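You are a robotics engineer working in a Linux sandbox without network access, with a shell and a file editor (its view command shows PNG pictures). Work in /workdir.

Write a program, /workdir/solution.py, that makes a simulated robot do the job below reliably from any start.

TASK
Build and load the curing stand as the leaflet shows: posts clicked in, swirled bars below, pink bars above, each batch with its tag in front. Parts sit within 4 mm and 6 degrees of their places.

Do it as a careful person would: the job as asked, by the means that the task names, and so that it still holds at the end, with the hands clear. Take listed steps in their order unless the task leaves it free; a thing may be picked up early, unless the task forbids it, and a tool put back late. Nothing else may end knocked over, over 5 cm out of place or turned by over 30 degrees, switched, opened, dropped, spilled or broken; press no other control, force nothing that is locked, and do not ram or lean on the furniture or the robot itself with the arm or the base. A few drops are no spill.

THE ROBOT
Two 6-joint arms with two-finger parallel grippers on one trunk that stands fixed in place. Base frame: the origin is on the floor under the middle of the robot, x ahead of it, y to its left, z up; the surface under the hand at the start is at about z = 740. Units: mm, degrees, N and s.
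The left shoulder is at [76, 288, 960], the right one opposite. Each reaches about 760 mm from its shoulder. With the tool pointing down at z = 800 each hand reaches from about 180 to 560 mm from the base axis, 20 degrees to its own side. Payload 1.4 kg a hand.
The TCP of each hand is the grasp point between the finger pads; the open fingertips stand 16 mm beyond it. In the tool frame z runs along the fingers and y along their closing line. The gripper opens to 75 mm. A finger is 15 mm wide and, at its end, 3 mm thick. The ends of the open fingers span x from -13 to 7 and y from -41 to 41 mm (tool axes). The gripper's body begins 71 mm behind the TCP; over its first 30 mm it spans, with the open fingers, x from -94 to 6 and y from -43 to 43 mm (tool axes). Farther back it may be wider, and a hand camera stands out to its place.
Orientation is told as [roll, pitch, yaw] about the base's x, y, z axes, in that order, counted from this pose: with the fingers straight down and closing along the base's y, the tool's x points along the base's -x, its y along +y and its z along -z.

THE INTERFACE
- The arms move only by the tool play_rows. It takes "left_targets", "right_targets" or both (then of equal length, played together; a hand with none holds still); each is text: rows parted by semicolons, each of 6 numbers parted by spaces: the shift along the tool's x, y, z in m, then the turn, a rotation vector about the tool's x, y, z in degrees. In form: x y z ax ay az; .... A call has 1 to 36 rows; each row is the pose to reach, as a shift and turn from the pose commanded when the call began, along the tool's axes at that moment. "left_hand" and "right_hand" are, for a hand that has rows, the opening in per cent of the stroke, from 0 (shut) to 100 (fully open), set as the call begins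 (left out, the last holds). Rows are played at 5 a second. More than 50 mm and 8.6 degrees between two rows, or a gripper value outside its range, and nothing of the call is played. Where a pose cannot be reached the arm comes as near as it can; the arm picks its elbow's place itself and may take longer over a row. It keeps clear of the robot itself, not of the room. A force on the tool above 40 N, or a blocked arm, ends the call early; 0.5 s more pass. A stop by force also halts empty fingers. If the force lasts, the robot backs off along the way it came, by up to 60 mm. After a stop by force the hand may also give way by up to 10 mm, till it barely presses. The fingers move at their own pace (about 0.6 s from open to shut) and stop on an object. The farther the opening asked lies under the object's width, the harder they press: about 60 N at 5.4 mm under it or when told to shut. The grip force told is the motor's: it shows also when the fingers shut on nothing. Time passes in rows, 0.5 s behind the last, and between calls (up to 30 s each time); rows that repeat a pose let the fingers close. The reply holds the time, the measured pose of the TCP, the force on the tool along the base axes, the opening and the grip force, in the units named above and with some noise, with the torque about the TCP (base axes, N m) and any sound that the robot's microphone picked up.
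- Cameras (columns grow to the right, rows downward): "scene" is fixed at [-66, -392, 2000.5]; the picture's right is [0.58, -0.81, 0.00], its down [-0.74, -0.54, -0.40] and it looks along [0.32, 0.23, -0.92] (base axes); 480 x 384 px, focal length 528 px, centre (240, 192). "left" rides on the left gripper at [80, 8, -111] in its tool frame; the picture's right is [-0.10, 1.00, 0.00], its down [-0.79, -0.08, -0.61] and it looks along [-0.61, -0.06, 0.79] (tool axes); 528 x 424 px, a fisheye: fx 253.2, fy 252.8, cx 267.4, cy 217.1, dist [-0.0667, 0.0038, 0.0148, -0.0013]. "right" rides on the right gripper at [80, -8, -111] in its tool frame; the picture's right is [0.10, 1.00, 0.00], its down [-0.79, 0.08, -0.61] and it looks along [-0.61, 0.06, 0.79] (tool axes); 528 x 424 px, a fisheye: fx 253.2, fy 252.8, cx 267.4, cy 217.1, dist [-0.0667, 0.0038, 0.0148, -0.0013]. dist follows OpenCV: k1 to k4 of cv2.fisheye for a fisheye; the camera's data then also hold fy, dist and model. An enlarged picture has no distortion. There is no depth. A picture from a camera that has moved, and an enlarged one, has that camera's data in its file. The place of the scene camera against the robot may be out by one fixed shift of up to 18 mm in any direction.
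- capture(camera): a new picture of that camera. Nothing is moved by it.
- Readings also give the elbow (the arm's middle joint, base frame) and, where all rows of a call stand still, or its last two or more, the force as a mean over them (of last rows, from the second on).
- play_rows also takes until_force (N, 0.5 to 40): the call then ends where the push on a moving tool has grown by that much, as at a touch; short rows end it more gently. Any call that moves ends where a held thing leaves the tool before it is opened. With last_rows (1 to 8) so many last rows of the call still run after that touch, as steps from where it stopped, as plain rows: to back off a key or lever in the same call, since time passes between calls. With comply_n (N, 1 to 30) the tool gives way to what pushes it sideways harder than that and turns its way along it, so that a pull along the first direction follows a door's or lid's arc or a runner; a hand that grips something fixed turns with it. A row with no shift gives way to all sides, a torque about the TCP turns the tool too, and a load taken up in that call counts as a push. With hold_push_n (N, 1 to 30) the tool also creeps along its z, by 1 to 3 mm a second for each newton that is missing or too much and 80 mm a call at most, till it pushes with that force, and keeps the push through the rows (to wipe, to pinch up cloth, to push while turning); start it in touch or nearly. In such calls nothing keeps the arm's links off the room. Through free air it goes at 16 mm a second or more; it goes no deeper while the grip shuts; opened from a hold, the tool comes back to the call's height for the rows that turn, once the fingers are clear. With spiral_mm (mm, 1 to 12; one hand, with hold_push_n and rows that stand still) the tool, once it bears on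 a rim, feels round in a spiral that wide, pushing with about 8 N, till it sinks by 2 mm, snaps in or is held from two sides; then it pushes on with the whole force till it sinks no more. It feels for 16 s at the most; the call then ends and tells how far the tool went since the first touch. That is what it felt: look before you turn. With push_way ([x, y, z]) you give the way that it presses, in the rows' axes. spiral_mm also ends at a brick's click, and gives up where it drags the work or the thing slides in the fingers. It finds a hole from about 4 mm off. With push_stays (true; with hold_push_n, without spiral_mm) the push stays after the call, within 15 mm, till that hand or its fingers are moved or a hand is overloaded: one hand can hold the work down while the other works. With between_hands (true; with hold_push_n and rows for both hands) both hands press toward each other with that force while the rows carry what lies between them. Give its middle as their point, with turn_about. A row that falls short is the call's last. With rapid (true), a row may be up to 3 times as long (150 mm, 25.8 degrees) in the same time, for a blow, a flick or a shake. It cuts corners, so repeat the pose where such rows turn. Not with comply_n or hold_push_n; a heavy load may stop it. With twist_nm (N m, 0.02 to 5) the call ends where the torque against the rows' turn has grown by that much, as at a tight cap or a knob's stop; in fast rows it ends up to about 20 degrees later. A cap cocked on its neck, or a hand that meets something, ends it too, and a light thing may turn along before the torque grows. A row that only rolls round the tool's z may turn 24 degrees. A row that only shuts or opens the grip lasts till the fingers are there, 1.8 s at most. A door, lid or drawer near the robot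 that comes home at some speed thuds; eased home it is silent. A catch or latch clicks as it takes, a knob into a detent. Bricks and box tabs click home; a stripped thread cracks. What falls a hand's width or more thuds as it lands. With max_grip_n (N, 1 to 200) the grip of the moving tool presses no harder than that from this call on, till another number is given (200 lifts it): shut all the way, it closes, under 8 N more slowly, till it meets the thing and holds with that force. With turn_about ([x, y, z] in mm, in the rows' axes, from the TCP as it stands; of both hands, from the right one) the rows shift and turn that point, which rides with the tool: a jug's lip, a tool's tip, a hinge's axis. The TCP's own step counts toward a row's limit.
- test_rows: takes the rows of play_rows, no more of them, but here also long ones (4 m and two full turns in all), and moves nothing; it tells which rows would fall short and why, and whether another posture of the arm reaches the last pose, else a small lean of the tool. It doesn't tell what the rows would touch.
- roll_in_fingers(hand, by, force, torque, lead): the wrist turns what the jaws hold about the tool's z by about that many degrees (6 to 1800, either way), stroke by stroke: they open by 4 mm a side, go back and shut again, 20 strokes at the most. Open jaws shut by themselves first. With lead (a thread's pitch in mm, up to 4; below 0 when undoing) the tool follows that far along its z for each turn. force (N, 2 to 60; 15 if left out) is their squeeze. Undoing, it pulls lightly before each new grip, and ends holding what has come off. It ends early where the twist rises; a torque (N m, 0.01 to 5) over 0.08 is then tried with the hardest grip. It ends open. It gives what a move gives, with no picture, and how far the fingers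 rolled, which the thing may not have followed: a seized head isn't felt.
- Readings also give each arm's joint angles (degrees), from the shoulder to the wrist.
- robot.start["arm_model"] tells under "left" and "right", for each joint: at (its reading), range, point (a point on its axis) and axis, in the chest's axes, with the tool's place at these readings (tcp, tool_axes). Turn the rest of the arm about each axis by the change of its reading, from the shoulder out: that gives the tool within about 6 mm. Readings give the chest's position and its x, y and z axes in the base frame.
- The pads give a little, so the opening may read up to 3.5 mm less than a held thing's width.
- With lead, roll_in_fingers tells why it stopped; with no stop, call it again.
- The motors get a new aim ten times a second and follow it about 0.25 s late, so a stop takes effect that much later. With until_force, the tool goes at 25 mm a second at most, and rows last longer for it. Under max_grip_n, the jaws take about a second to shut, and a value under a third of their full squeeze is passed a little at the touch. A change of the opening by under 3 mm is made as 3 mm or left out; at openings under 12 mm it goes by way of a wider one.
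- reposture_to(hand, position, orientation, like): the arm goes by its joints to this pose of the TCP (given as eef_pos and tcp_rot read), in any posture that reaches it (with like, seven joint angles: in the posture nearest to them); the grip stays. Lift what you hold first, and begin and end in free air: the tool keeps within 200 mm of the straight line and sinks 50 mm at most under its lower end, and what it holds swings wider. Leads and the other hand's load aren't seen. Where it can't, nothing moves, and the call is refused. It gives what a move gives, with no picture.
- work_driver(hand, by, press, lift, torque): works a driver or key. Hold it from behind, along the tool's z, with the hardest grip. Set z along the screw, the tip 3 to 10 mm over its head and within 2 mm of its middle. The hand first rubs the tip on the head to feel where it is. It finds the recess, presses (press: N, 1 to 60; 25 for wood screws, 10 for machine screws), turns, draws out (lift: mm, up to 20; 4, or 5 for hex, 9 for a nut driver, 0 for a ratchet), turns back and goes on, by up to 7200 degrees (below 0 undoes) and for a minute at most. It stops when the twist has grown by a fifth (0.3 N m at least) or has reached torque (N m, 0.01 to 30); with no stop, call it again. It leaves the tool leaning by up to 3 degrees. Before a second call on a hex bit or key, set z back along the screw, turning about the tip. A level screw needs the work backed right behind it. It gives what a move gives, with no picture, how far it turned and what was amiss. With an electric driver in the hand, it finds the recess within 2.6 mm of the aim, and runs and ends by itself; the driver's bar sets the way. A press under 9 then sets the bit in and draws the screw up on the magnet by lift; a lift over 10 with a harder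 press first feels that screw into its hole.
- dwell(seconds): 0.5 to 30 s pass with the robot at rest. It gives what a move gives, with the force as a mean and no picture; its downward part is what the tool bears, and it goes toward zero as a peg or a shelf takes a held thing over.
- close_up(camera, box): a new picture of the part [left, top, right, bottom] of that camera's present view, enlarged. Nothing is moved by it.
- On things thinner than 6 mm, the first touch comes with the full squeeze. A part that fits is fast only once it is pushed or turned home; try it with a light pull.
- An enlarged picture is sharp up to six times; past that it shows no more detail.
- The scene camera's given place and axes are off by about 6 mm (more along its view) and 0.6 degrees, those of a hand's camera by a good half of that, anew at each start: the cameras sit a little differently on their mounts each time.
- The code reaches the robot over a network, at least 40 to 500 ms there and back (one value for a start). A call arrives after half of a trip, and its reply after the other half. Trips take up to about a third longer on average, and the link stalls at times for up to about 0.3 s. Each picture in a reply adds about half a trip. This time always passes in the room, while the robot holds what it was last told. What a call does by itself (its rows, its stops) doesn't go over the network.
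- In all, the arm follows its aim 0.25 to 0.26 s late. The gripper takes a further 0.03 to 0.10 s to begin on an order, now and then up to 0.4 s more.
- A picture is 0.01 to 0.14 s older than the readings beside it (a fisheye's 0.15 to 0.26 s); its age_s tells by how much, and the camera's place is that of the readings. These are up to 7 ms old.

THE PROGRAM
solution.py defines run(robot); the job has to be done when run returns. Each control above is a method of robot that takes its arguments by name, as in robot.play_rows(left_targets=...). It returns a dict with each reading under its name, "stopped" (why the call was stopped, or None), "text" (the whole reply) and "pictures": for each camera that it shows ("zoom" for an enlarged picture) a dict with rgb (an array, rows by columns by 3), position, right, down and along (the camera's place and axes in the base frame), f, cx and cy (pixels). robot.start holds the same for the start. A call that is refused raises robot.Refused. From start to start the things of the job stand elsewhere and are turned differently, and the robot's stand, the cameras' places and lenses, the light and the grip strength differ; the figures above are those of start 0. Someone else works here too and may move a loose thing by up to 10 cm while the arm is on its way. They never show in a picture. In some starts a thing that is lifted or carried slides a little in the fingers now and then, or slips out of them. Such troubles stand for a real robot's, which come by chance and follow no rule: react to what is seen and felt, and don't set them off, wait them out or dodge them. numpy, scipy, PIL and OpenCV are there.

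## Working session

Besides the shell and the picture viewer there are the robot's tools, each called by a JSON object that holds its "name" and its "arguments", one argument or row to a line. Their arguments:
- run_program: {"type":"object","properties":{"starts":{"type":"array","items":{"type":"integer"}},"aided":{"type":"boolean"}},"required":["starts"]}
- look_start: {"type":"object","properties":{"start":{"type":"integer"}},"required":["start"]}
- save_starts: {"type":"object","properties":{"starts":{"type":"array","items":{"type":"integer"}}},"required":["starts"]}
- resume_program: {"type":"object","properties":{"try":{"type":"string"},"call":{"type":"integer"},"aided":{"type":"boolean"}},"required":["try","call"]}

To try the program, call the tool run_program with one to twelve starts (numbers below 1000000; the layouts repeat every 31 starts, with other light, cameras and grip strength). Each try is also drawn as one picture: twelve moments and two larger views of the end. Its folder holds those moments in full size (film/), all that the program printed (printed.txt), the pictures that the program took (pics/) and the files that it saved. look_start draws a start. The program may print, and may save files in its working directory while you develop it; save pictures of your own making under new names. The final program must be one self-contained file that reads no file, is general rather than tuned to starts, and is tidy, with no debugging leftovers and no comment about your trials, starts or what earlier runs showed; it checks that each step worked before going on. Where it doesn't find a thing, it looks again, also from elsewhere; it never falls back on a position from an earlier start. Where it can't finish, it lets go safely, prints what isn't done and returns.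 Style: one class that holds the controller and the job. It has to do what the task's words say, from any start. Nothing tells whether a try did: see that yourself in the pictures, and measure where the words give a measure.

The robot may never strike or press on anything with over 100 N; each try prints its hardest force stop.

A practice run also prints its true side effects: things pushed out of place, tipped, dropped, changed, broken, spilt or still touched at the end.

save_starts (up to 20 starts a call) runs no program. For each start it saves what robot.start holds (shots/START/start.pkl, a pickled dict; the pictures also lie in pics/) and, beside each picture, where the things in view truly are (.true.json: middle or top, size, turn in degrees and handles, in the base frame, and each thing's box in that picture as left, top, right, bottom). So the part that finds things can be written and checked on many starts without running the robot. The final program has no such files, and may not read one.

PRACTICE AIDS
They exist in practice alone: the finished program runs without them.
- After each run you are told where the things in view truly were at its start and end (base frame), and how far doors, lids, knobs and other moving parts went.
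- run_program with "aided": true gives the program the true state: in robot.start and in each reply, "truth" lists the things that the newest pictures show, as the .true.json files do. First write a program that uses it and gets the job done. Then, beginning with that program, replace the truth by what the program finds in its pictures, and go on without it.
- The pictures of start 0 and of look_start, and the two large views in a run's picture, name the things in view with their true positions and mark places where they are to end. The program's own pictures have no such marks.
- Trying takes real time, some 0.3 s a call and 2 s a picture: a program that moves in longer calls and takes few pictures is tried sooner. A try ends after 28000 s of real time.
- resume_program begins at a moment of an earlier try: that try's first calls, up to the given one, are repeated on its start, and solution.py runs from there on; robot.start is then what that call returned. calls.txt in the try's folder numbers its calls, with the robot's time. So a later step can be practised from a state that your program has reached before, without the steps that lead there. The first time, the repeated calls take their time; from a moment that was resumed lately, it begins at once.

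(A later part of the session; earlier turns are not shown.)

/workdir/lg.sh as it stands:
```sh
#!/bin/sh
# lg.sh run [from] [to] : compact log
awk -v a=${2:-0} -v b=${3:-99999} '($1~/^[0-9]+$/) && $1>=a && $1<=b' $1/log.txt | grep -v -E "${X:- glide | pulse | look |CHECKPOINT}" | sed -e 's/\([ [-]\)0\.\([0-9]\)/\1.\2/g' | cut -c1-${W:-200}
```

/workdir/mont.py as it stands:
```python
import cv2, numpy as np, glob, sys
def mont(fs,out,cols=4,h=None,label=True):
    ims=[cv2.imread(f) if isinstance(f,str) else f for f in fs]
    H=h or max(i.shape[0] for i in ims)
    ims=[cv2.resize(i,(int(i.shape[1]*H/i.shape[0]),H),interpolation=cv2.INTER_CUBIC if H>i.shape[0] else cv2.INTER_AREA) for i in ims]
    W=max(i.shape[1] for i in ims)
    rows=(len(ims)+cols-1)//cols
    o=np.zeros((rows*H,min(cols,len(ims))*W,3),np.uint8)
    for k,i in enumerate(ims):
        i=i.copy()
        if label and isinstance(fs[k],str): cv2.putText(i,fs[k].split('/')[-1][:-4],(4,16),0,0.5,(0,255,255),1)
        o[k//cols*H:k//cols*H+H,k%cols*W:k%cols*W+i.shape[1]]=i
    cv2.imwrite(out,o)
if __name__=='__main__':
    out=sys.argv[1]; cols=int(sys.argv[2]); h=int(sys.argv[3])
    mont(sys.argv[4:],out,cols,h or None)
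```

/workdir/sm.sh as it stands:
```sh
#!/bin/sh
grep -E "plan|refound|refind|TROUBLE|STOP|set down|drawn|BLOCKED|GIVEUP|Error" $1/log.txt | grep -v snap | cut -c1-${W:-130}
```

{"name": "resume_program", "arguments": {
  "try": "058_start165",
  "call": 504
}}

```text
start 165: the program ran to its end; ended at 1401 s after 334 calls; force stops 0; side effects: cr shelf is still touched; picture: runs/059_start165/film.png
truly, at the start (base frame, mm): bottom slatted shelf middle [409.0, -64.0, 748.0], turned -91.0 degrees; green-ended shelf middle [257.0, -63.0, 748.0], turned -90.0 degrees; swirled soap bar middle [215.0, 219.0, 770.0], turned -94.0 degrees; swirled soap bar middle [272.0, 199.0, 770.0], turned -86.0 degrees; swirled soap bar middle [322.0, 215.0, 770.0], turned -94.0 degrees; swirled soap bar middle [398.0, 169.0, 770.0], turned -97.0 degrees; swirled soap bar middle [454.0, 184.0, 770.0], turned -86.0 degrees; swirled soap bar middle [522.0, 218.0, 770.0], turned -102.0 degrees; batch tag middle [527.0, 63.0, 764.0], turned -87.0 degrees; rose clay soap bar middle [204.0, -304.0, 770.0], turned -80.0 degrees; rose clay soap bar middle [283.0, -354.0, 770.0], turned -93.0 degrees; rose clay soap bar middle [335.0, -329.0, 770.0], turned -93.0 degrees; rose clay soap bar middle [399.0, -309.0, 770.0], turned -98.0 degrees; rose clay soap bar middle [462.0, -358.0, 770.0], turned -93.0 degrees; rose clay soap bar middle [568.0, -310.0, 770.0], turned -91.0 degrees; batch tag middle [541.0, -206.0, 764.0], turned -87.0 degrees
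truly, at the end (base frame, mm): bottom slatted shelf middle [407.0, -66.0, 748.0], turned -90.0 degrees; green-ended shelf middle [399.0, -70.0, 903.0], turned -89.0 degrees; swirled soap bar middle [414.0, -187.0, 778.0], turned -180.0 degrees; swirled soap bar middle [415.0, -139.0, 778.0], turned 180.0 degrees; swirled soap bar middle [416.0, -91.0, 778.0], turned 0.0 degrees; swirled soap bar middle [418.0, -40.0, 778.0], turned 180.0 degrees; swirled soap bar middle [415.0, 7.0, 778.0], turned -1.0 degrees; swirled soap bar middle [417.0, 54.0, 778.0], turned 179.0 degrees; batch tag middle [349.0, -65.0, 763.0], turned -90.0 degrees; rose clay soap bar middle [204.0, -304.0, 770.0], turned -80.0 degrees; rose clay soap bar middle [283.0, -354.0, 770.0], turned -93.0 degrees; rose clay soap bar middle [335.0, -329.0, 770.0], turned -93.0 degrees; rose clay soap bar middle [399.0, -309.0, 770.0], turned -98.0 degrees; rose clay soap bar middle [462.0, -358.0, 770.0], turned -93.0 degrees; rose clay soap bar middle [568.0, -310.0, 770.0], turned -91.0 degrees; batch tag middle [334.0, 179.0, 758.0], turned -90.0 degrees
core.Trouble: the bottom shelf is not where it was
```

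```bash
cd /workdir && sh sm.sh runs/059_start165 | tail -40; wc -l runs/059_start165/log.txt; ls runs/059_start165 | head -50
```

```text
508 1016 refind green shelf 1.00 [-43.2 48.2 1.83 0.38 0.48 -0.29]
508 1016 plan green shelf 1 right turn 0 0 tilt -5.00 lean 0 at [0.00 0.00 14.0] open 26 spare 2.50 [5.0 4.7] J3 109.41
533 1057 TROUBLE the bottom shelf is not where it was
569 1098 TROUBLE the bottom shelf is not where it was
605 1139 TROUBLE the bottom shelf is not where it was
641 1179 TROUBLE the bottom shelf is not where it was
677 1220 TROUBLE the bottom shelf is not where it was
713 1261 TROUBLE the bottom shelf is not where it was
766 1319 TROUBLE the bottom shelf is not where it was
802 1359 TROUBLE the bottom shelf is not where it was
838 1400 TROUBLE the bottom shelf is not where it was
    j.recover(j.green); j.fill('green shelf', lambda: j.plan([j.green], j.bottom, pose((0,0,SHELF_TOP+POST_BODY))))
    self.transfer(planner)
271 runs/059_start165/log.txt
calls.txt
ck0508_green_shelf.pkl
ck0533_trouble.pkl
ck0569_trouble.pkl
ck0605_trouble.pkl
ck0641_trouble.pkl
ck0677_trouble.pkl
ck0713_trouble.pkl
ck0766_trouble.pkl
ck0802_trouble.pkl
ck0838_end.pkl
ck0838_trouble.pkl
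film
film.png
log.txt
o0508.jpg
o0511.jpg
o0516.jpg
o0533.jpg
o0535.jpg
o0552.jpg
o0569.jpg
o0571.jpg
o0588.jpg
o0605.jpg
o0607.jpg
o0624.jpg
o0641.jpg
o0643.jpg
o0660.jpg
o0677.jpg
o0679.jpg
o0696.jpg
o0713.jpg
o0715.jpg
o0732.jpg
o0749.jpg
o0766.jpg
o0768.jpg
o0785.jpg
o0802.jpg
o0804.jpg
o0821.jpg
o0838.jpg
pics
printed.txt
solution.py
v0508.pkl
v0511.pkl
v0516.pkl
```

View /workdir/runs/059_start165/film.png

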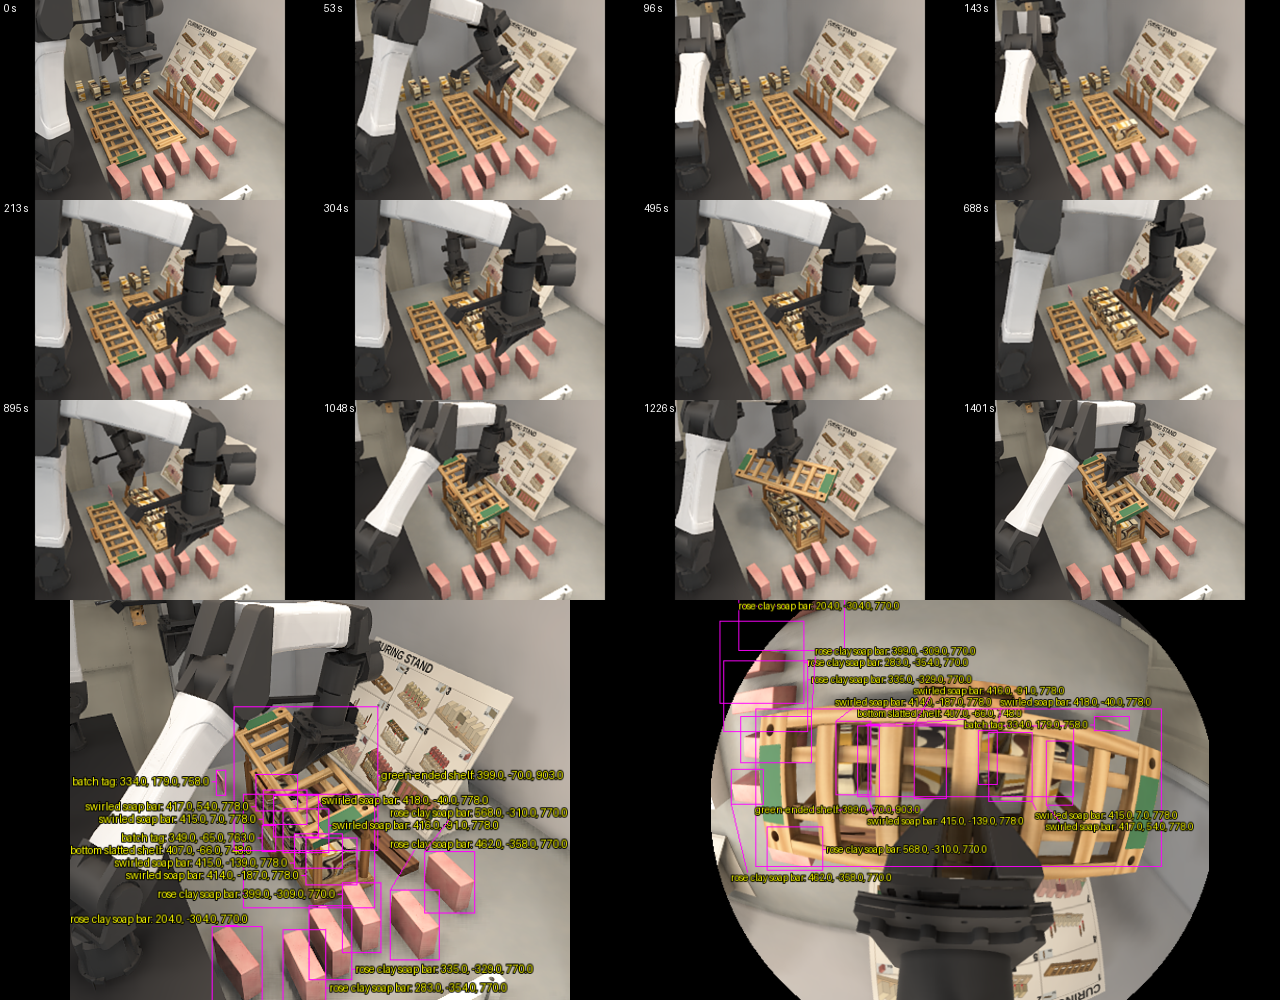

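```bash
cd /workdir && sh lg.sh runs/059_start165 504 575 | cut -c1-220 | head -70
```

```text
508 1016 refind green shelf 1.00 [-43.2 48.2 1.83 .38 .48 -.29]
508 1016 plan green shelf 1 right turn 0 0 tilt -5.00 lean 0 at [.00 .00 14.0] open 26 spare 2.50 [5.0 4.7] J3 109.41
511 1026 trim right .8x [-1.20 -.52 -.66 -.02 -.52 -.08] st [.12 .01 -.04 .05 -.00 .01]
512 1029 trim right .9x [-.92 -.67 -1.27 -.14 -.50 -.17] st [.12 .01 -.04 .05 -.00 .01]
512 1029 at grasp [-.88 -.71 -1.26 -.13 -.51 -.17]
513 1032 closed 16.00 53.60
516 1040 grip green shelf [4.7 -.33 -.22 -.98 -19.2 -.44] .98
516 1040 miss [-13.4 -14.9 -19.3 -1.10 18.0 2.94]
517 1044 SHORT 31 ['an: row 17 (row 17: joint 4 at its end (1 is at the shoulder); short by 3.0 mm and 2.0 degrees)']
519 1046 SHORT 13 ['an: row 1 (row 1: joint 4 at its end (1 is at the shoulder); short by 5.0 mm and 5.0 degrees)']
521 1048 SHORT 11 ['an: row 1 (row 1: joint 4 at its end (1 is at the shoulder); short by 6.0 mm and 7.0 degrees)']
523 1050 SHORT 10 ['an: row 1 (row 1: joint 4 at its end (1 is at the shoulder); short by 4.0 mm and 4.0 degrees)']
525 1052 SHORT 9 ['an: row 1 (row 1: joint 4 at its end (1 is at the shoulder); short by 6.0 mm and 5.0 degrees)']
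527 1054 SHORT 8 ['an: row 1 (row 1: joint 4 at its end (1 is at the shoulder); short by 6.0 mm and 5.0 degrees)']
529 1055 SHORT 7 ['an: row 1 (row 1: joint 4 at its end (1 is at the shoulder); short by 7.0 mm and 5.0 degrees)']
531 1057 SHORT 6 ['an: row 1 (row 1: joint 4 at its end (1 is at the shoulder); short by 9.0 mm and 6.0 degrees)']
533 1057 TROUBLE the bottom shelf is not where it was
536 1067 SHORT 24 ['an: row 15 (row 15: joint 4 at its end (1 is at the shoulder); short by 7.0 mm and 3.0 degrees)']
538 1069 SHORT 9 ['an: row 1 (row 1: joint 4 at its end (1 is at the shoulder); short by 6.0 mm and 3.0 degrees)']
540 1071 SHORT 8 ['an: row 1 (row 1: joint 4 at its end (1 is at the shoulder); short by 13.0 mm and 5.0 degrees)']
542 1073 SHORT 8 ['an: row 1 (row 1: joint 4 at its end (1 is at the shoulder); short by 7.0 mm and 3.0 degrees)']
544 1075 SHORT 7 ['an: row 1 (row 1: joint 4 at its end (1 is at the shoulder); short by 18.0 mm and 7.0 degrees)']
546 1076 SHORT 7 ['an: row 1 (row 1: joint 4 at its end (1 is at the shoulder); short by 11.0 mm and 4.0 degrees)']
548 1078 SHORT 7 ['an: row 1 (row 1: joint 4 at its end (1 is at the shoulder); short by 12.0 mm and 5.0 degrees)']
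550 1080 SHORT 7 ['an: row 1 (row 1: joint 4 at its end (1 is at the shoulder); short by 9.0 mm and 4.0 degrees)']
552 1080 grip green shelf [-.04 .08 .05 -.01 -.18 -.08] .98
552 1080 miss [-27.6 -13.3 -56.2 -9.7 17.0 -.29]
553 1085 SHORT 27 ['an: row 13 (row 13: joint 4 at its end (1 is at the shoulder); short by 5.0 mm and 2.0 degrees)']
555 1087 SHORT 13 ['an: row 1 (row 1: joint 4 at its end (1 is at the shoulder); short by 5.0 mm and 4.0 degrees)']
557 1089 SHORT 11 ['an: row 1 (row 1: joint 4 at its end (1 is at the shoulder); short by 11.0 mm and 7.0 degrees)']
559 1091 SHORT 10 ['an: row 1 (row 1: joint 4 at its end (1 is at the shoulder); short by 7.0 mm and 4.0 degrees)']
561 1093 SHORT 9 ['an: row 1 (row 1: joint 4 at its end (1 is at the shoulder); short by 6.0 mm and 4.0 degrees)']
563 1094 SHORT 8 ['an: row 1 (row 1: joint 4 at its end (1 is at the shoulder); short by 6.0 mm and 5.0 degrees)']
565 1096 SHORT 7 ['an: row 1 (row 1: joint 4 at its end (1 is at the shoulder); short by 7.0 mm and 5.0 degrees)']
567 1098 SHORT 6 ['an: row 1 (row 1: joint 4 at its end (1 is at the shoulder); short by 6.0 mm and 5.0 degrees)']
569 1098 TROUBLE the bottom shelf is not where it was
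572 1108 SHORT 24 ['an: row 14 (row 14: joint 4 at its end (1 is at the shoulder); short by 9.0 mm and 3.0 degrees)']
574 1110 SHORT 10 ['an: row 1 (row 1: joint 4 at its end (1 is at the shoulder); short by 6.0 mm and 3.0 degrees)']
```

```bash
cd /workdir && sed -n 240,318p parts/f_job.py
```

```text
        free = [s for s in steps if min(leeway(s), leeway(s / 2)) >= least and self.reaches(hand, pose(s) @ start, 1)]
        step = max(free, key=room, default=np.zeros(3))
        self.glide(hand, [pose(share * step + (0, 0, z)) @ start for share, z in ((0, 3), (1, 3), (1, 0))], 8)
        self.set_at(bar, self.table, pose(step) @ bar.T)
        self.note('drawn', step, self.opening(hand))

    def hover(self, part, mouth):
        """The tool's pose from which the shoulder alone would swing the held part down to a pose."""
        return self.swung(part.hand, mouth @ inv(part.grip), HOVER)

    @staticmethod
    def mouth(kind, seat):
        """Where a part enters its seat; a post leans, so that the hole's rim guides the edge of its peg."""
        style = STYLES[kind]
        if kind == 'post':
            return seat @ pose((-POST_SHORT, 0, 0), ry(POST_LEAN)) @ pose((0, 0, style.foot))
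        return raised(seat, style.depth)

    def line_up(self, part, base, mouth, slack):
        """Steers the held part, by sight, over the mouth of its seat."""
        hand = part.hand
        for k in range(6):
            view = self.look(hand)
            if view.support.get(base.kind, 0) < 0.5:
                raise Trouble('the %s is not where it was' % base.kind, base)
            hover = self.hover(part, self.sight(view, part, base, True) @ mouth)
            tip = apply(part.grip, (0, 0, -part.style.foot))
            miss = self.misses(hand, self.read_pose(hand, hover), tip, True)[0]
            self.note('miss', miss)
            if k and (np.abs(miss) < 1.3 * slack).all():
                return
            if np.linalg.norm(miss * [1, 1, 0.5, 2, 2, 2]) > 12:
                self.travel(hand, raised(hover, 6))
            else:
                self.trim(hand, hover, slack, tip, True)

    def miss(self, part, T):
        """How far the held part is from a pose by the readings."""
        return offset(T, self.true_pose(part.hand) @ part.grip)

    def land(self, part, base, mouth):
        """Swings the lined-up part down and says whether it has entered.

        Resting on the rim it is at a known height, which shows how far its distance from the camera was misjudged."""
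        hand, before = part.hand, np.inf
        for _ in range(3):
            self.swing(hand, min(-7 - self.miss(part, base.T @ mouth)[2], -5))
            view = self.capture(hand)
            under = self.sight(view, part, base)
            miss = self.miss(part, under @ mouth)
            flex = miss[2] - self.miss(part, base.T @ mouth)[2]
            self.note('in', self.miss(part, base.T @ mouth), 'seen', miss, self.reply[hand + '_wrist_force'])
            if miss[2] < -3:
                return np.abs(miss[3:5]).max() < 5 and np.abs(miss[:2]).max() < (3 if part.style.narrow else 6)
            if flex > (0.8 if part.style.narrow else 1.6) or before - 0.7 < miss[2] < 4:
                ray = self.foot(part) - (view.tool @ view.mount)[:3, 3]
                if part.style.narrow and miss[2] < 7:
                    part.grip = inv(view.tool) @ pose(-ray * miss[2] / ray[2]) @ view.tool @ part.grip
                break
            before = miss[2]
        return False

    def feel_in(self, post, place):
        """Lands the leaning post, slides it on till its peg catches in the hole and rights it; says whether it has sunk in."""
        hand = post.hand
        for _ in range(3):
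            height = self.foot(post)[2] - place[2, 3]
            if height < 0.3:
                break
            self.swing(hand, -4 - height)
        q, start, ahead = self.angles(hand), self.foot(post), place[:3, 0]
        way = unit(ahead @ self.misses(hand, self.reading(hand), apply(post.grip, (0, 0, -PEG_DOWN)), False)[1][:3, 3:5])
        leads = [friction(q) * np.r_[0, 1, 0, way + 1.2 * rock * way[::-1] * [1, -1], 0] for rock in (0, 1, 1, -1, -1, 0)]
        for force in (1.0, 1.5, 2.0, 2.5, 3.0):
            self.play(hand, [self.aim_for(hand, q, lead, force * ahead - [0, 0, 3]) for lead in leads])
            self.note('slid', force, apply(inv(place), start), (self.foot(post) - start) @ place[:3, :3])
            if (self.foot(post) - start) @ ahead > 2.5:
                break
        upright = pose(self.foot(post) + [0, 0, PEG_DOWN - 3], place[:3, :3])
```

View /workdir/runs/059_start165/o0533.jpg

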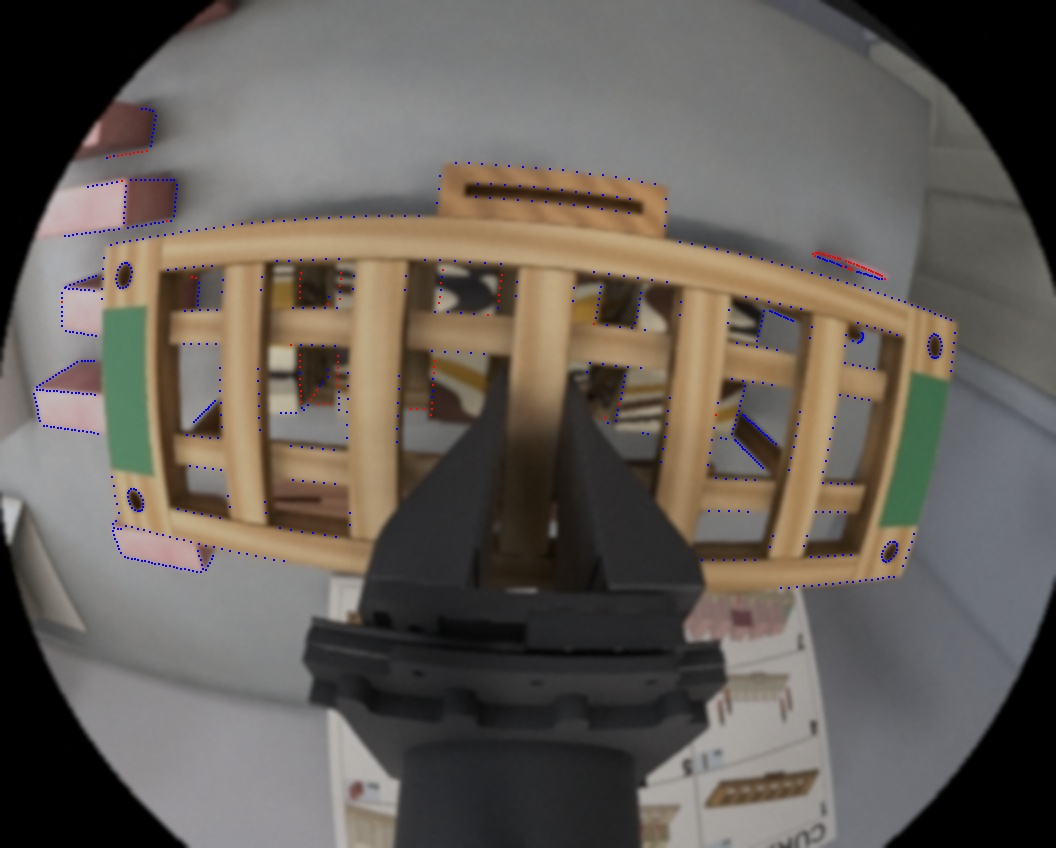

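```bash
cd /workdir && grep -nE "^ *(50[89]|51[0-8])\b" runs/059_start165/calls.txt | cut -c1-260; ls runs/059_start165/film; python3 mont.py v/m.jpg 2 520 runs/059_start165/o0511.jpg runs/059_start165/o0516.jpg
```

```text
508:508 1015.8 s capture
509:509 1018.8 s play_rows
510:510 1026.4 s play_rows
511:511 1026.6 s capture
512:512 1029.3 s play_rows
513:513 1031.5 s play_rows
514:514 1034.4 s play_rows
515:515 1039.8 s play_rows
516:516 1040.0 s capture
517:517 1044.5 s play_rows
518:518 1045.4 s reposture_to
00_0s.png
01_53s.png
02_96s.png
03_143s.png
04_213s.png
05_304s.png
06_495s.png
07_688s.png
08_895s.png
09_1048s.png
10_1226s.png
11_1401s.png
```

View /workdir/v/m.jpg

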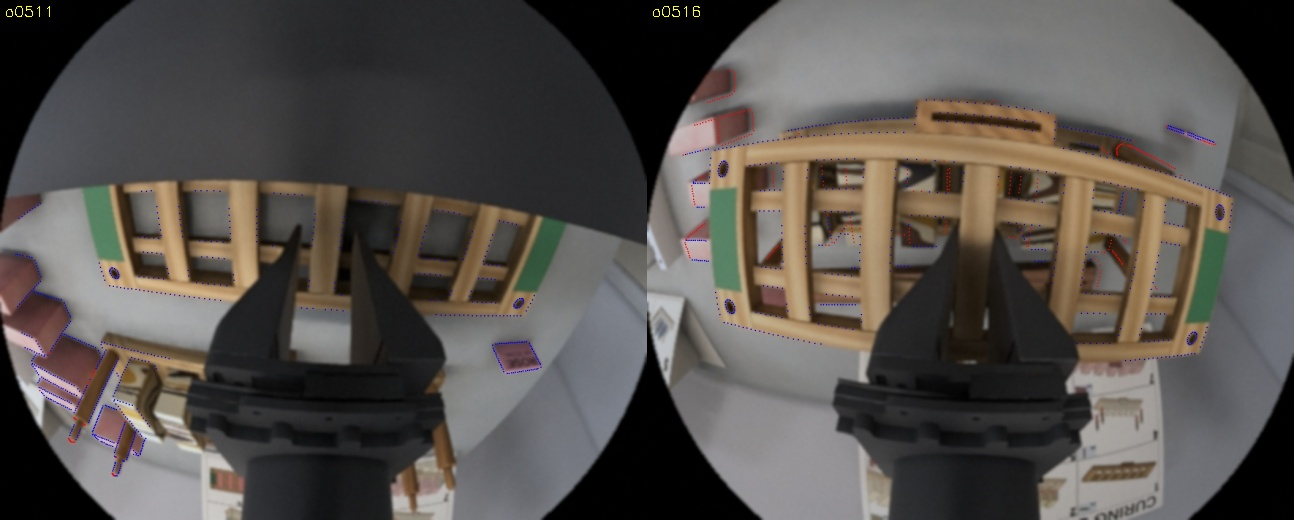

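```bash
cd /workdir && cat parts/d_moving.py
```

```text
    # ------------------------------------------------------------ moving

    def note(self, *words):
        pass

    def play(self, hand, aims, opening=None, **options):
        """Commands the tool through the poses, one to a row; False where the robot stopped on the way.

        Poses that would graze the trunk are shifted ahead, the farther the more often the robot has balked at them."""
        skin_points = hand_points(round(max(self.opening(hand), opening or 0)))
        if opening is not None:
            options[hand + '_hand'] = float(np.clip(opening / 0.75, 0, 100))
        aims, berth = list(aims), 1.0
        for _ in range(len(aims) // 12 + 6):
            path = [self.aim[hand]]
            while aims and len(path) <= 36:
                step = offset(path[-1], aims[0])
                share = 1 / (int(max(np.linalg.norm(step[:3]) / 38, np.linalg.norm(step[3:]) / 8.3)) + 1)
                aim = aims.pop(0) if share == 1 else nudged(path[-1], share * step)
                path.append(pose((intrusion(apply(aim, skin_points), berth), 0, 0)) @ aim)
            rows = [offset(np.eye(4), inv(path[0]) @ aim) * [1e-3, 1e-3, 1e-3, 1, 1, 1] for aim in path[1:]]
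            options[hand + '_targets'] = ';'.join(' '.join('%.5f' % v for v in row) for row in rows)
            self.reply = self.robot.play_rows(**options)
            short = re.search(r'out of reach.*?row (\d+)', self.reply['text'])
            way = np.linalg.norm(offset(path[0], path[-1]) * [1, 1, 1, 3, 3, 3])
            self.aim[hand], self.aim_doubt[hand] = path[-1], self.aim_doubt[hand] + LOST_AIM * (0.002 + way / 4000)
            if short or self.reply['stopped']:
                self.aim[hand], self.aim_doubt[hand] = self.reading(hand), 4 * LOST_AIM
            if 'heard' in self.reply['text'] or self.reply['stopped']:  # dev
                self.note('STOP', self.reply['stopped'], [l for l in self.reply['text'].split('\n') if 'heard' in l], self.opening(hand))
            self.check_hold(hand)
            if self.reply['stopped']:
                return False
            if short:
                self.note('SHORT', len(path) - 1, [l[55:] for l in self.reply['text'].split('\n') if 'out of reach' in l])
                self.renew_aim(hand)
                aims, berth = path[int(short[1]) + 2:] + aims, min(berth + 1.5, 4)
            if not aims:
                break
        return True

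    def renew_aim(self, hand):
        """Commands the pose that the arm has, so that the commanded pose is known again after a row has fallen short."""
        with suppress(self.robot.Refused):
            self.robot.reposture_to(hand=hand, position=self.reply[hand + '_eef_pos'],
                                    orientation=self.reply[hand + '_tcp_rot'], like=self.reply[hand + '_joint angles'])
            self.aim_doubt[hand] = LOST_AIM / 4

    def check_hold(self, hand):
        part = self.held(hand)
        if part and (self.opening(hand) < 0.5 * part.style.width or 'left the tool' in (self.reply['stopped'] or '')):
            part.T, part.hand = self.true_pose(hand) @ part.grip, None
            raise Trouble('the %s slipped out' % part.kind, part)

    def posture(self, hand, T, least_bend=0.0):
        return joints(hand, self.read_pose(hand, T), least_bend)

    def aim_for(self, hand, q, lead=0.0, push=(0, 0, 0)):
        """The command, led by some degrees, under which the arm rests at q and pushes so with the foot of its load."""
        part, (T, J), torque = self.held(hand), chain(hand, q), 0
        if part:
            style = part.style
            arm = T[:3, :3] @ apply(part.grip, (0, 0, -style.foot))
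            torque = (np.degrees(J[:3].T) @ np.add(push, (0, 0, style.weight)) + J[3:].T @ np.cross(arm, push)) / 1000
        return chain(hand, q + lead + np.degrees(torque / STIFFNESS))[0]

    def correct_aim(self, hand, lack, scatter):
        """Learns where the commanded pose truly is from the degrees by which joints fell short of their places."""
        H, P = np.linalg.inv(chain(hand, self.angles(hand))[1]), self.aim_doubt[hand]
        gain = P @ H.T @ np.linalg.inv(H @ P @ H.T + np.diag(scatter ** 2))
        change = gain @ lack
        change /= max(np.abs(change / np.sqrt(P.diagonal())).max() / 2.5, 1)
        self.aim[hand], self.aim_doubt[hand] = nudged(self.aim[hand], -change), P - gain @ H @ P

    def glide(self, hand, targets, pace=35.0, opening=None, by_joints=False, push=(0, 0, 0)):
        """Moves the tool through true poses, on straight lines or by its joints, leading each by its friction.

        The joints turn slowly on short ways, which lead close to things, since they do not all lag alike."""
        corners = [self.reading(hand)] + [self.read_pose(hand, T) for T in targets]
        mark, sense, aims = joints(hand, corners[0]), np.zeros(6), []
        for A, B in zip(corners, corners[1:]):
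            step, a, b = offset(A, B), joints(hand, A), joints(hand, B)
            rate = 1.3 if not by_joints else 7 if np.linalg.norm(step[:2]) > 60 else 3.5
            n = int(1.5 * max(np.linalg.norm(step[:3]) / pace, np.linalg.norm(step[3:]) / 6, np.abs(b - a).max() / rate)) + 2
            for u in np.minimum(np.arange(1, n + 2) / n, 1):
                u = u * u * (3 - 2 * u)
                q = a + u * (b - a) if by_joints else joints(hand, nudged(A, step * u))
                moved = np.abs(q - mark) > 0.06
                sense, mark = np.where(moved, np.sign(q - mark), sense), np.where(moved, q, mark)
                aims.append(self.aim_for(hand, q, sense * friction(q), push))
        arrived = self.play(hand, aims, opening)
        self.note('glide', hand, offset(corners[-1], self.reading(hand)), 'q', q, q - self.angles(hand), sense)
        if arrived and by_joints and 'out of reach' not in self.reply['text']:
            self.correct_aim(hand, q - self.angles(hand), np.where(sense, 0.2, 0.8))
        return arrived

    def misses(self, hand, goal, tip, swing):
        """The miss of a point of the tool from its place in the read pose goal, and the joints' effect on it.

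        With swing the sideways miss is taken from the arc that the shoulder alone would describe."""
        now, J = self.reading(hand), chain(hand, self.angles(hand))[1]
        rows = riding(now[:3, :3] @ tip)
        arc = rows[:3] @ J[:, 1]
        rows[:2] -= swing * np.outer(arc[:2] / arc[2], rows[2])
        return rows @ offset(now, goal), rows @ J

    def pulse(self, hand, step):
        """Turns the joints by a small step with a short pulse, after which friction holds them."""
        q = self.angles(hand)
        pulse = np.sign(step) * (friction(q) + self.stickiness[hand]) + step / PULSE_GAIN
        if not self.play(hand, [self.aim_for(hand, q, pulse)] * 2 + [self.aim_for(hand, q + step)]):
            return False
        lack = (q + step - self.angles(hand)) / PULSE_GAIN
        self.pulsed(hand, q, step, pulse)
        self.correct_aim(hand, lack, np.where(step, 0.3 + 0.5 * np.abs(step), 1.5))
        self.stickiness[hand] = np.clip(self.stickiness[hand] + 0.25 * np.clip(lack * np.sign(step), -0.4, 0.4), -0.4, 0.6)
        return True

    def shoulder_turn(self, hand, q, height):
        """The step of the joints that lifts the tool by the shoulder alone."""
        return np.eye(6)[1] * height / chain(hand, q)[1][2, 1]

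    def trim(self, hand, T, slack, tip=PAD, swing=False, pulses=20):
        """Pulses the joints until the tool is at a true pose.

        All joints make the rough steps; the light ones of the wrist make the fine ones."""
        goal = self.read_pose(hand, T)
        trace = []  # dev
        for _ in range(pulses):
            miss, J = self.misses(hand, goal, tip, swing)
            share = np.abs(miss) / slack
            trace.append('%.1f%s' % (share.max(), 'xyzrpw'[share.argmax()]))  # dev
            if share.max() < 1:
                break
            if share[2:5].max() > 1 or np.abs(miss[:2]).max() > 2.2:
                J = J / [[1.5], [1.5], [2], [0.5], [0.5], [0.5]]
                step = np.linalg.solve(J.T @ J + 0.3 * np.eye(6), J.T @ (miss / [1.5, 1.5, 2, 0.5, 0.5, 0.5]))
                step[np.abs(step) < 0.15] = 0
                trace[-1] += '*'  # dev
            else:
                step = np.r_[0, 0, 0, np.linalg.solve(J[[0, 1, 5], 3:], (miss * (share > 0.6))[[0, 1, 5]])]
                step[np.abs(step) < 0.3 * np.abs(step).max()] = 0
            if not self.pulse(hand, step / max(np.abs(step).max() / 1.5, 1)):
                break
        self.note('trim', hand, ' '.join(trace), offset(goal, self.reading(hand)), 'st', self.stickiness[hand])

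    def pulsed(self, *a):
        pass

    def swung(self, hand, T, height):
        """The true pose that lies so much higher than T by a turn of the shoulder alone."""
        q = self.posture(hand, T)
        return self.true_pose(hand, chain(hand, q + self.shoulder_turn(hand, q, height))[0])

    def swing(self, hand, height):
        """Raises or lowers the tool by the shoulder alone: friction holds the other joints, so the way is exact."""
        q = self.angles(hand)
        turn = self.shoulder_turn(hand, q, height)
        lead = np.sign(turn) * friction(q)
        return self.play(hand, [self.aim_for(hand, q, lead + u * turn) for u in (0.3, 0.55, 0.75, 0.9, 1, 1)])

    def press(self, hand, q, forces):
        """Pushes straight down from the posture q with one force after the other."""
        return self.play(hand, [self.aim_for(hand, q, push=(0, 0, -force)) for force in forces])

    def set_fingers(self, hand, opening, force=None):
        options = {} if force is None else {'max_grip_n': force}
        self.play(hand, [self.aim[hand]] * (2 if opening else 6), opening, **options)

    # ------------------------------------------------------------ finding a way

    def reaches(self, hand, T, margin=6.0):
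        return joint_margin(self.posture(hand, T)) >= margin

    def obstacles(self, but=None):
        return solids([(part.T, HULLS[part.kind]) for part in self.parts
                       if part.T is not None and part.hand is None and part is not but] + self.keep_out)

    def neighbours(self, part):
        """All obstacles to a part but the table, which comes last."""
        return tuple(values[:-1] for values in self.obstacles(part))

    def clearance(self, hand, T, carried, obstacles, berth=0.0):
        """How far points carried by the tool at T stay from the obstacles, and from a berth round the robot."""
        points = apply(T, carried)
        room = gap(points, obstacles)
        return min(room, gap(apply(self.read_pose(hand, T), carried), ROBOT) - berth) if points[:, 0].min() < 210 else room

    def route(self, hand, start, goal, carried, obstacles):
        """The corners of a clear and low way by the joints from start to goal; None if there is none.

        It passes higher than a bar stands and keeps 14 mm from everything, except near its ends."""
        ends = [(T[:3, 3], min(self.clearance(hand, T, carried, obstacles) - 2.5, 1.5)) for T in (start, goal)]

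        def tool_at(q):
            return self.true_pose(hand, chain(hand, q)[0])

        def passable(a, b):
            step = offset(tool_at(a), tool_at(b))
            n = int(max(np.linalg.norm(step[:3]) / 10, np.linalg.norm(step[3:]) / 4)) + 1
            for k in sorted(range(1, n + 1), key=lambda k: k % 4):
                T = tool_at(a + (b - a) * k / n)
                needed = min(14, *(least + 0.2 * np.linalg.norm(T[:2, 3] - p[:2]) for p, least in ends))
                if self.clearance(hand, T, carried, obstacles) < needed:
                    return False
            return True

        def lifts(T, height):
            """Postures over T at a height: straight up, or leaning or drawn aside, as far as the arm reaches.

            The shoulder had best turn plainly one way on the descent, or its friction is not foreseen."""
            outward, low = unit((T[:3, 3] - shoulder(hand)) * [1, 1, 0]), self.posture(hand, T)
            ahead, lean = np.eye(6)[0], np.r_[0, 0, 0, np.cross(outward, [0, 0, 1])]
            for step in (0 * lean, 15 * lean, 30 * ahead, -30 * ahead, 30 * lean, 15 * lean - 40 * ahead, 70 * ahead):
                q = self.posture(hand, nudged(raised(T, max(height - T[2, 3], 0)), step), 24).clip(JOINT_LOW, JOINT_HIGH)
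                plain = np.r_[q[0], low[1] - 4, q[2:]]
                if height > T[2, 3] + 20 and abs(low[1] - q[1]) < 4 and passable(low, plain):
                    yield plain
                if passable(low, q):
                    yield q

        heights = [start[2, 3], goal[2, 3]]
        if np.linalg.norm(offset(start, goal)[:2]) > 40:
            heights += [TABLE + 2 * BAR[2] + 10 - (carried @ T[2, :3]).min() for T in (start, goal)]
        for height in np.arange(min(max(heights), 1000), 1030, 20):
            ups = list(islice(lifts(start, height), 3))
            for down in islice(lifts(goal, height), 3 if ups else 0):
                for up in ups:
                    if passable(up, down):
                        corners = [start, tool_at(up), tool_at(down), goal]
                        return [B for A, B in zip(corners, corners[1:]) if np.abs(offset(A, B)).max() > 1] or [goal]
        return None

    def held(self, hand):
        return next((part for part in self.parts if part.hand == hand), None)

    @staticmethod
    def loaded_hand(part, grip):
        """Points on the skin of the hand and of the part that it holds."""
        return np.vstack([hand_points(part.style.width)] + [apply(grip, skin(low, high, 14)) for low, high in BOXES[part.kind]])

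    def travel(self, hand, goal, opening=None):
        """Takes the tool, with what it holds, round everything to a true pose."""
        other = 'left' if hand == 'right' else 'right'
        if np.linalg.norm(self.true_pose(other)[:3, 3] - REST[other][:3, 3]) > 40 and goal is not REST[hand]:
            self.travel(other, REST[other])
        if opening and opening < self.opening(hand) - 3:
            self.set_fingers(hand, opening)
        part = self.held(hand)
        carried = self.loaded_hand(part, part.grip) if part else hand_points(opening or round(self.opening(hand)))
        corners = self.route(hand, self.true_pose(hand), goal, carried, self.obstacles())
        if corners is None:
            raise Trouble('the %s hand finds no clear way' % hand)
        if not self.glide(hand, corners, 30 if part else 40, opening, by_joints=True):
            raise Trouble('the %s hand was stopped: %s' % (hand, self.reply['stopped']))
```

```bash
cd /workdir && cat parts/a_geometry.py
```

```text
"""Builds and loads the soap curing stand in the leaflet's order.

The hand cameras fit outline models of the parts.  A Kalman filter learns from these fits how far
each arm truly is from its readings, and every part is steered to its seat by sight.
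Units are mm, degrees and N; poses are 4 x 4 matrices in the base frame.
"""
import re
from collections import Counter
from contextlib import suppress
from functools import lru_cache
from itertools import islice, product
from types import SimpleNamespace as Bag

import cv2
import numpy as np
from scipy.spatial.transform import Rotation

TABLE = 740.0
SIDE = {'left': 1, 'right': -1}
DOWN = np.diag([-1.0, 1.0, -1.0])
JOINT_LOW, JOINT_HIGH = np.array([-120, -60, 30, -86, -84, -115]), np.array([120, 110, 165, 86, 84, 115])


# ---------------------------------------------------------------- poses and arm geometry

def rx(a):
    c, s = np.cos(np.radians(a)), np.sin(np.radians(a))
    return np.array([[1, 0, 0], [0, c, -s], [0, s, c]])


def ry(a):
    c, s = np.cos(np.radians(a)), np.sin(np.radians(a))
    return np.array([[c, 0, s], [0, 1, 0], [-s, 0, c]])


def rz(a):
    c, s = np.cos(np.radians(a)), np.sin(np.radians(a))
    return np.array([[c, -s, 0], [s, c, 0], [0, 0, 1]])


def pose(p=(0, 0, 0), R=np.eye(3)):
    T = np.eye(4)
    T[:3, :3], T[:3, 3] = R, p
    return T


def inv(T):
    return pose(-T[:3, :3].T @ T[:3, 3], T[:3, :3].T)


def apply(T, points):
    return np.asarray(points, float) @ T[:3, :3].T + T[:3, 3]


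def nudged(T, step):
    """T shifted, and turned about its own origin, by a step given in the outer frame's axes."""
    return pose(T[:3, 3] + step[:3], Rotation.from_rotvec(step[3:], degrees=True).as_matrix() @ T[:3, :3])


def offset(A, B):
    """The step that nudges A to B."""
    return np.r_[B[:3, 3] - A[:3, 3], Rotation.from_matrix(B[:3, :3] @ A[:3, :3].T).as_rotvec(degrees=True)]


def riding(arm):
    """The matrix that turns a body's step into the step of a point at arm from its origin."""
    rows = np.eye(6)
    rows[:3, 3:] = np.radians(np.cross(arm, np.eye(3)))
    return rows


def raised(T, height):
    return pose((0, 0, height)) @ T


def heading(T):
    return np.degrees(np.arctan2(T[1, 0], T[0, 0]))


def unit(v):
    return v / (np.linalg.norm(v, axis=-1, keepdims=True) + 1e-12)


def tool_turn(yaw=0.0, tilt=0.0):
    """Fingers down, then swung ahead by tilt about their closing line, then turned by yaw."""
    return rz(yaw) @ ry(-tilt) @ DOWN


def shoulder(hand):
    return np.array([60.0, 300.0 * SIDE[hand], 960.0])


def chain(hand, q):
    """The tool's pose and the Jacobian (mm and degrees per degree) at the six joint angles q."""
    A = rz(q[0])
    B = A @ ry(q[1])
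    C = B @ ry(q[2] - 90)
    D = C @ ry(q[3] - 90)
    R = D @ rx(q[4]) @ rz(q[5]) @ DOWN
    links = [shoulder(hand), A @ [20, 0, 0], B @ [0, 0, 264], C @ [245, 0, 60], D @ [0, 0, -74], np.zeros(3)]
    points = np.cumsum(links, 0)
    tcp = points[-1] + R @ [44, 0, 166.3]
    axes = np.array([A[:, 2], A[:, 1], A[:, 1], A[:, 1], D[:, 0], -R[:, 2]])
    return pose(tcp, R), np.c_[np.radians(np.cross(axes, tcp - points)), axes].T


def joints(hand, T, least_bend=0.0):
    """The joint angles that bring the tool to T, or as near as an arm with that bend at the elbow comes."""
    R = T[:3, :3]
    wrist = T[:3, 3] - R @ [44, 0, 166.3] - shoulder(hand)
    swing = np.degrees(np.arctan2(wrist[1], wrist[0]))
    M = rz(-swing) @ R @ DOWN
    pitch = np.degrees(np.arctan2(M[0, 2], M[2, 2]))
    v = rz(-swing) @ wrist + ry(pitch) @ [0, 0, 74] - [20, 0, 0]
    upper, fore = 264.0, np.hypot(245, 60)
    bend = np.arccos(np.clip((v[0] ** 2 + v[2] ** 2 - upper ** 2 - fore ** 2) / (2 * upper * fore), -1, 1))
    bend = max(bend, np.radians(least_bend))
    lift = np.degrees(np.arctan2(v[0], v[2]) - np.arctan2(fore * np.sin(bend), upper + fore * np.cos(bend)))
    elbow = np.degrees(bend + np.arctan2(60, 245))
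    return np.array([swing, lift, elbow, pitch + 180 - lift - elbow,
                     np.degrees(np.arcsin(-M[1, 2])), np.degrees(np.arctan2(M[1, 0], M[1, 1]))])


def friction(q):
    """Degrees by which each joint trails its command; the shoulder's share grows with its load."""
    reach = 20 + 264 * np.sin(np.radians(q[1])) + 252 * np.sin(np.radians(q[1] + q[2] - 14))
    return np.array([0.36, 0.25 + 0.0026 * reach, 0.9, 0.78, 0.68, 0.6])


def joint_margin(q):
    """Degrees left to the nearest end of a joint's useful range; those of a nearly straight elbow count half."""
    return min(((q - JOINT_LOW) / [1, 1, 2, 1, 1, 1]).min(), (JOINT_HIGH - q).min())
```

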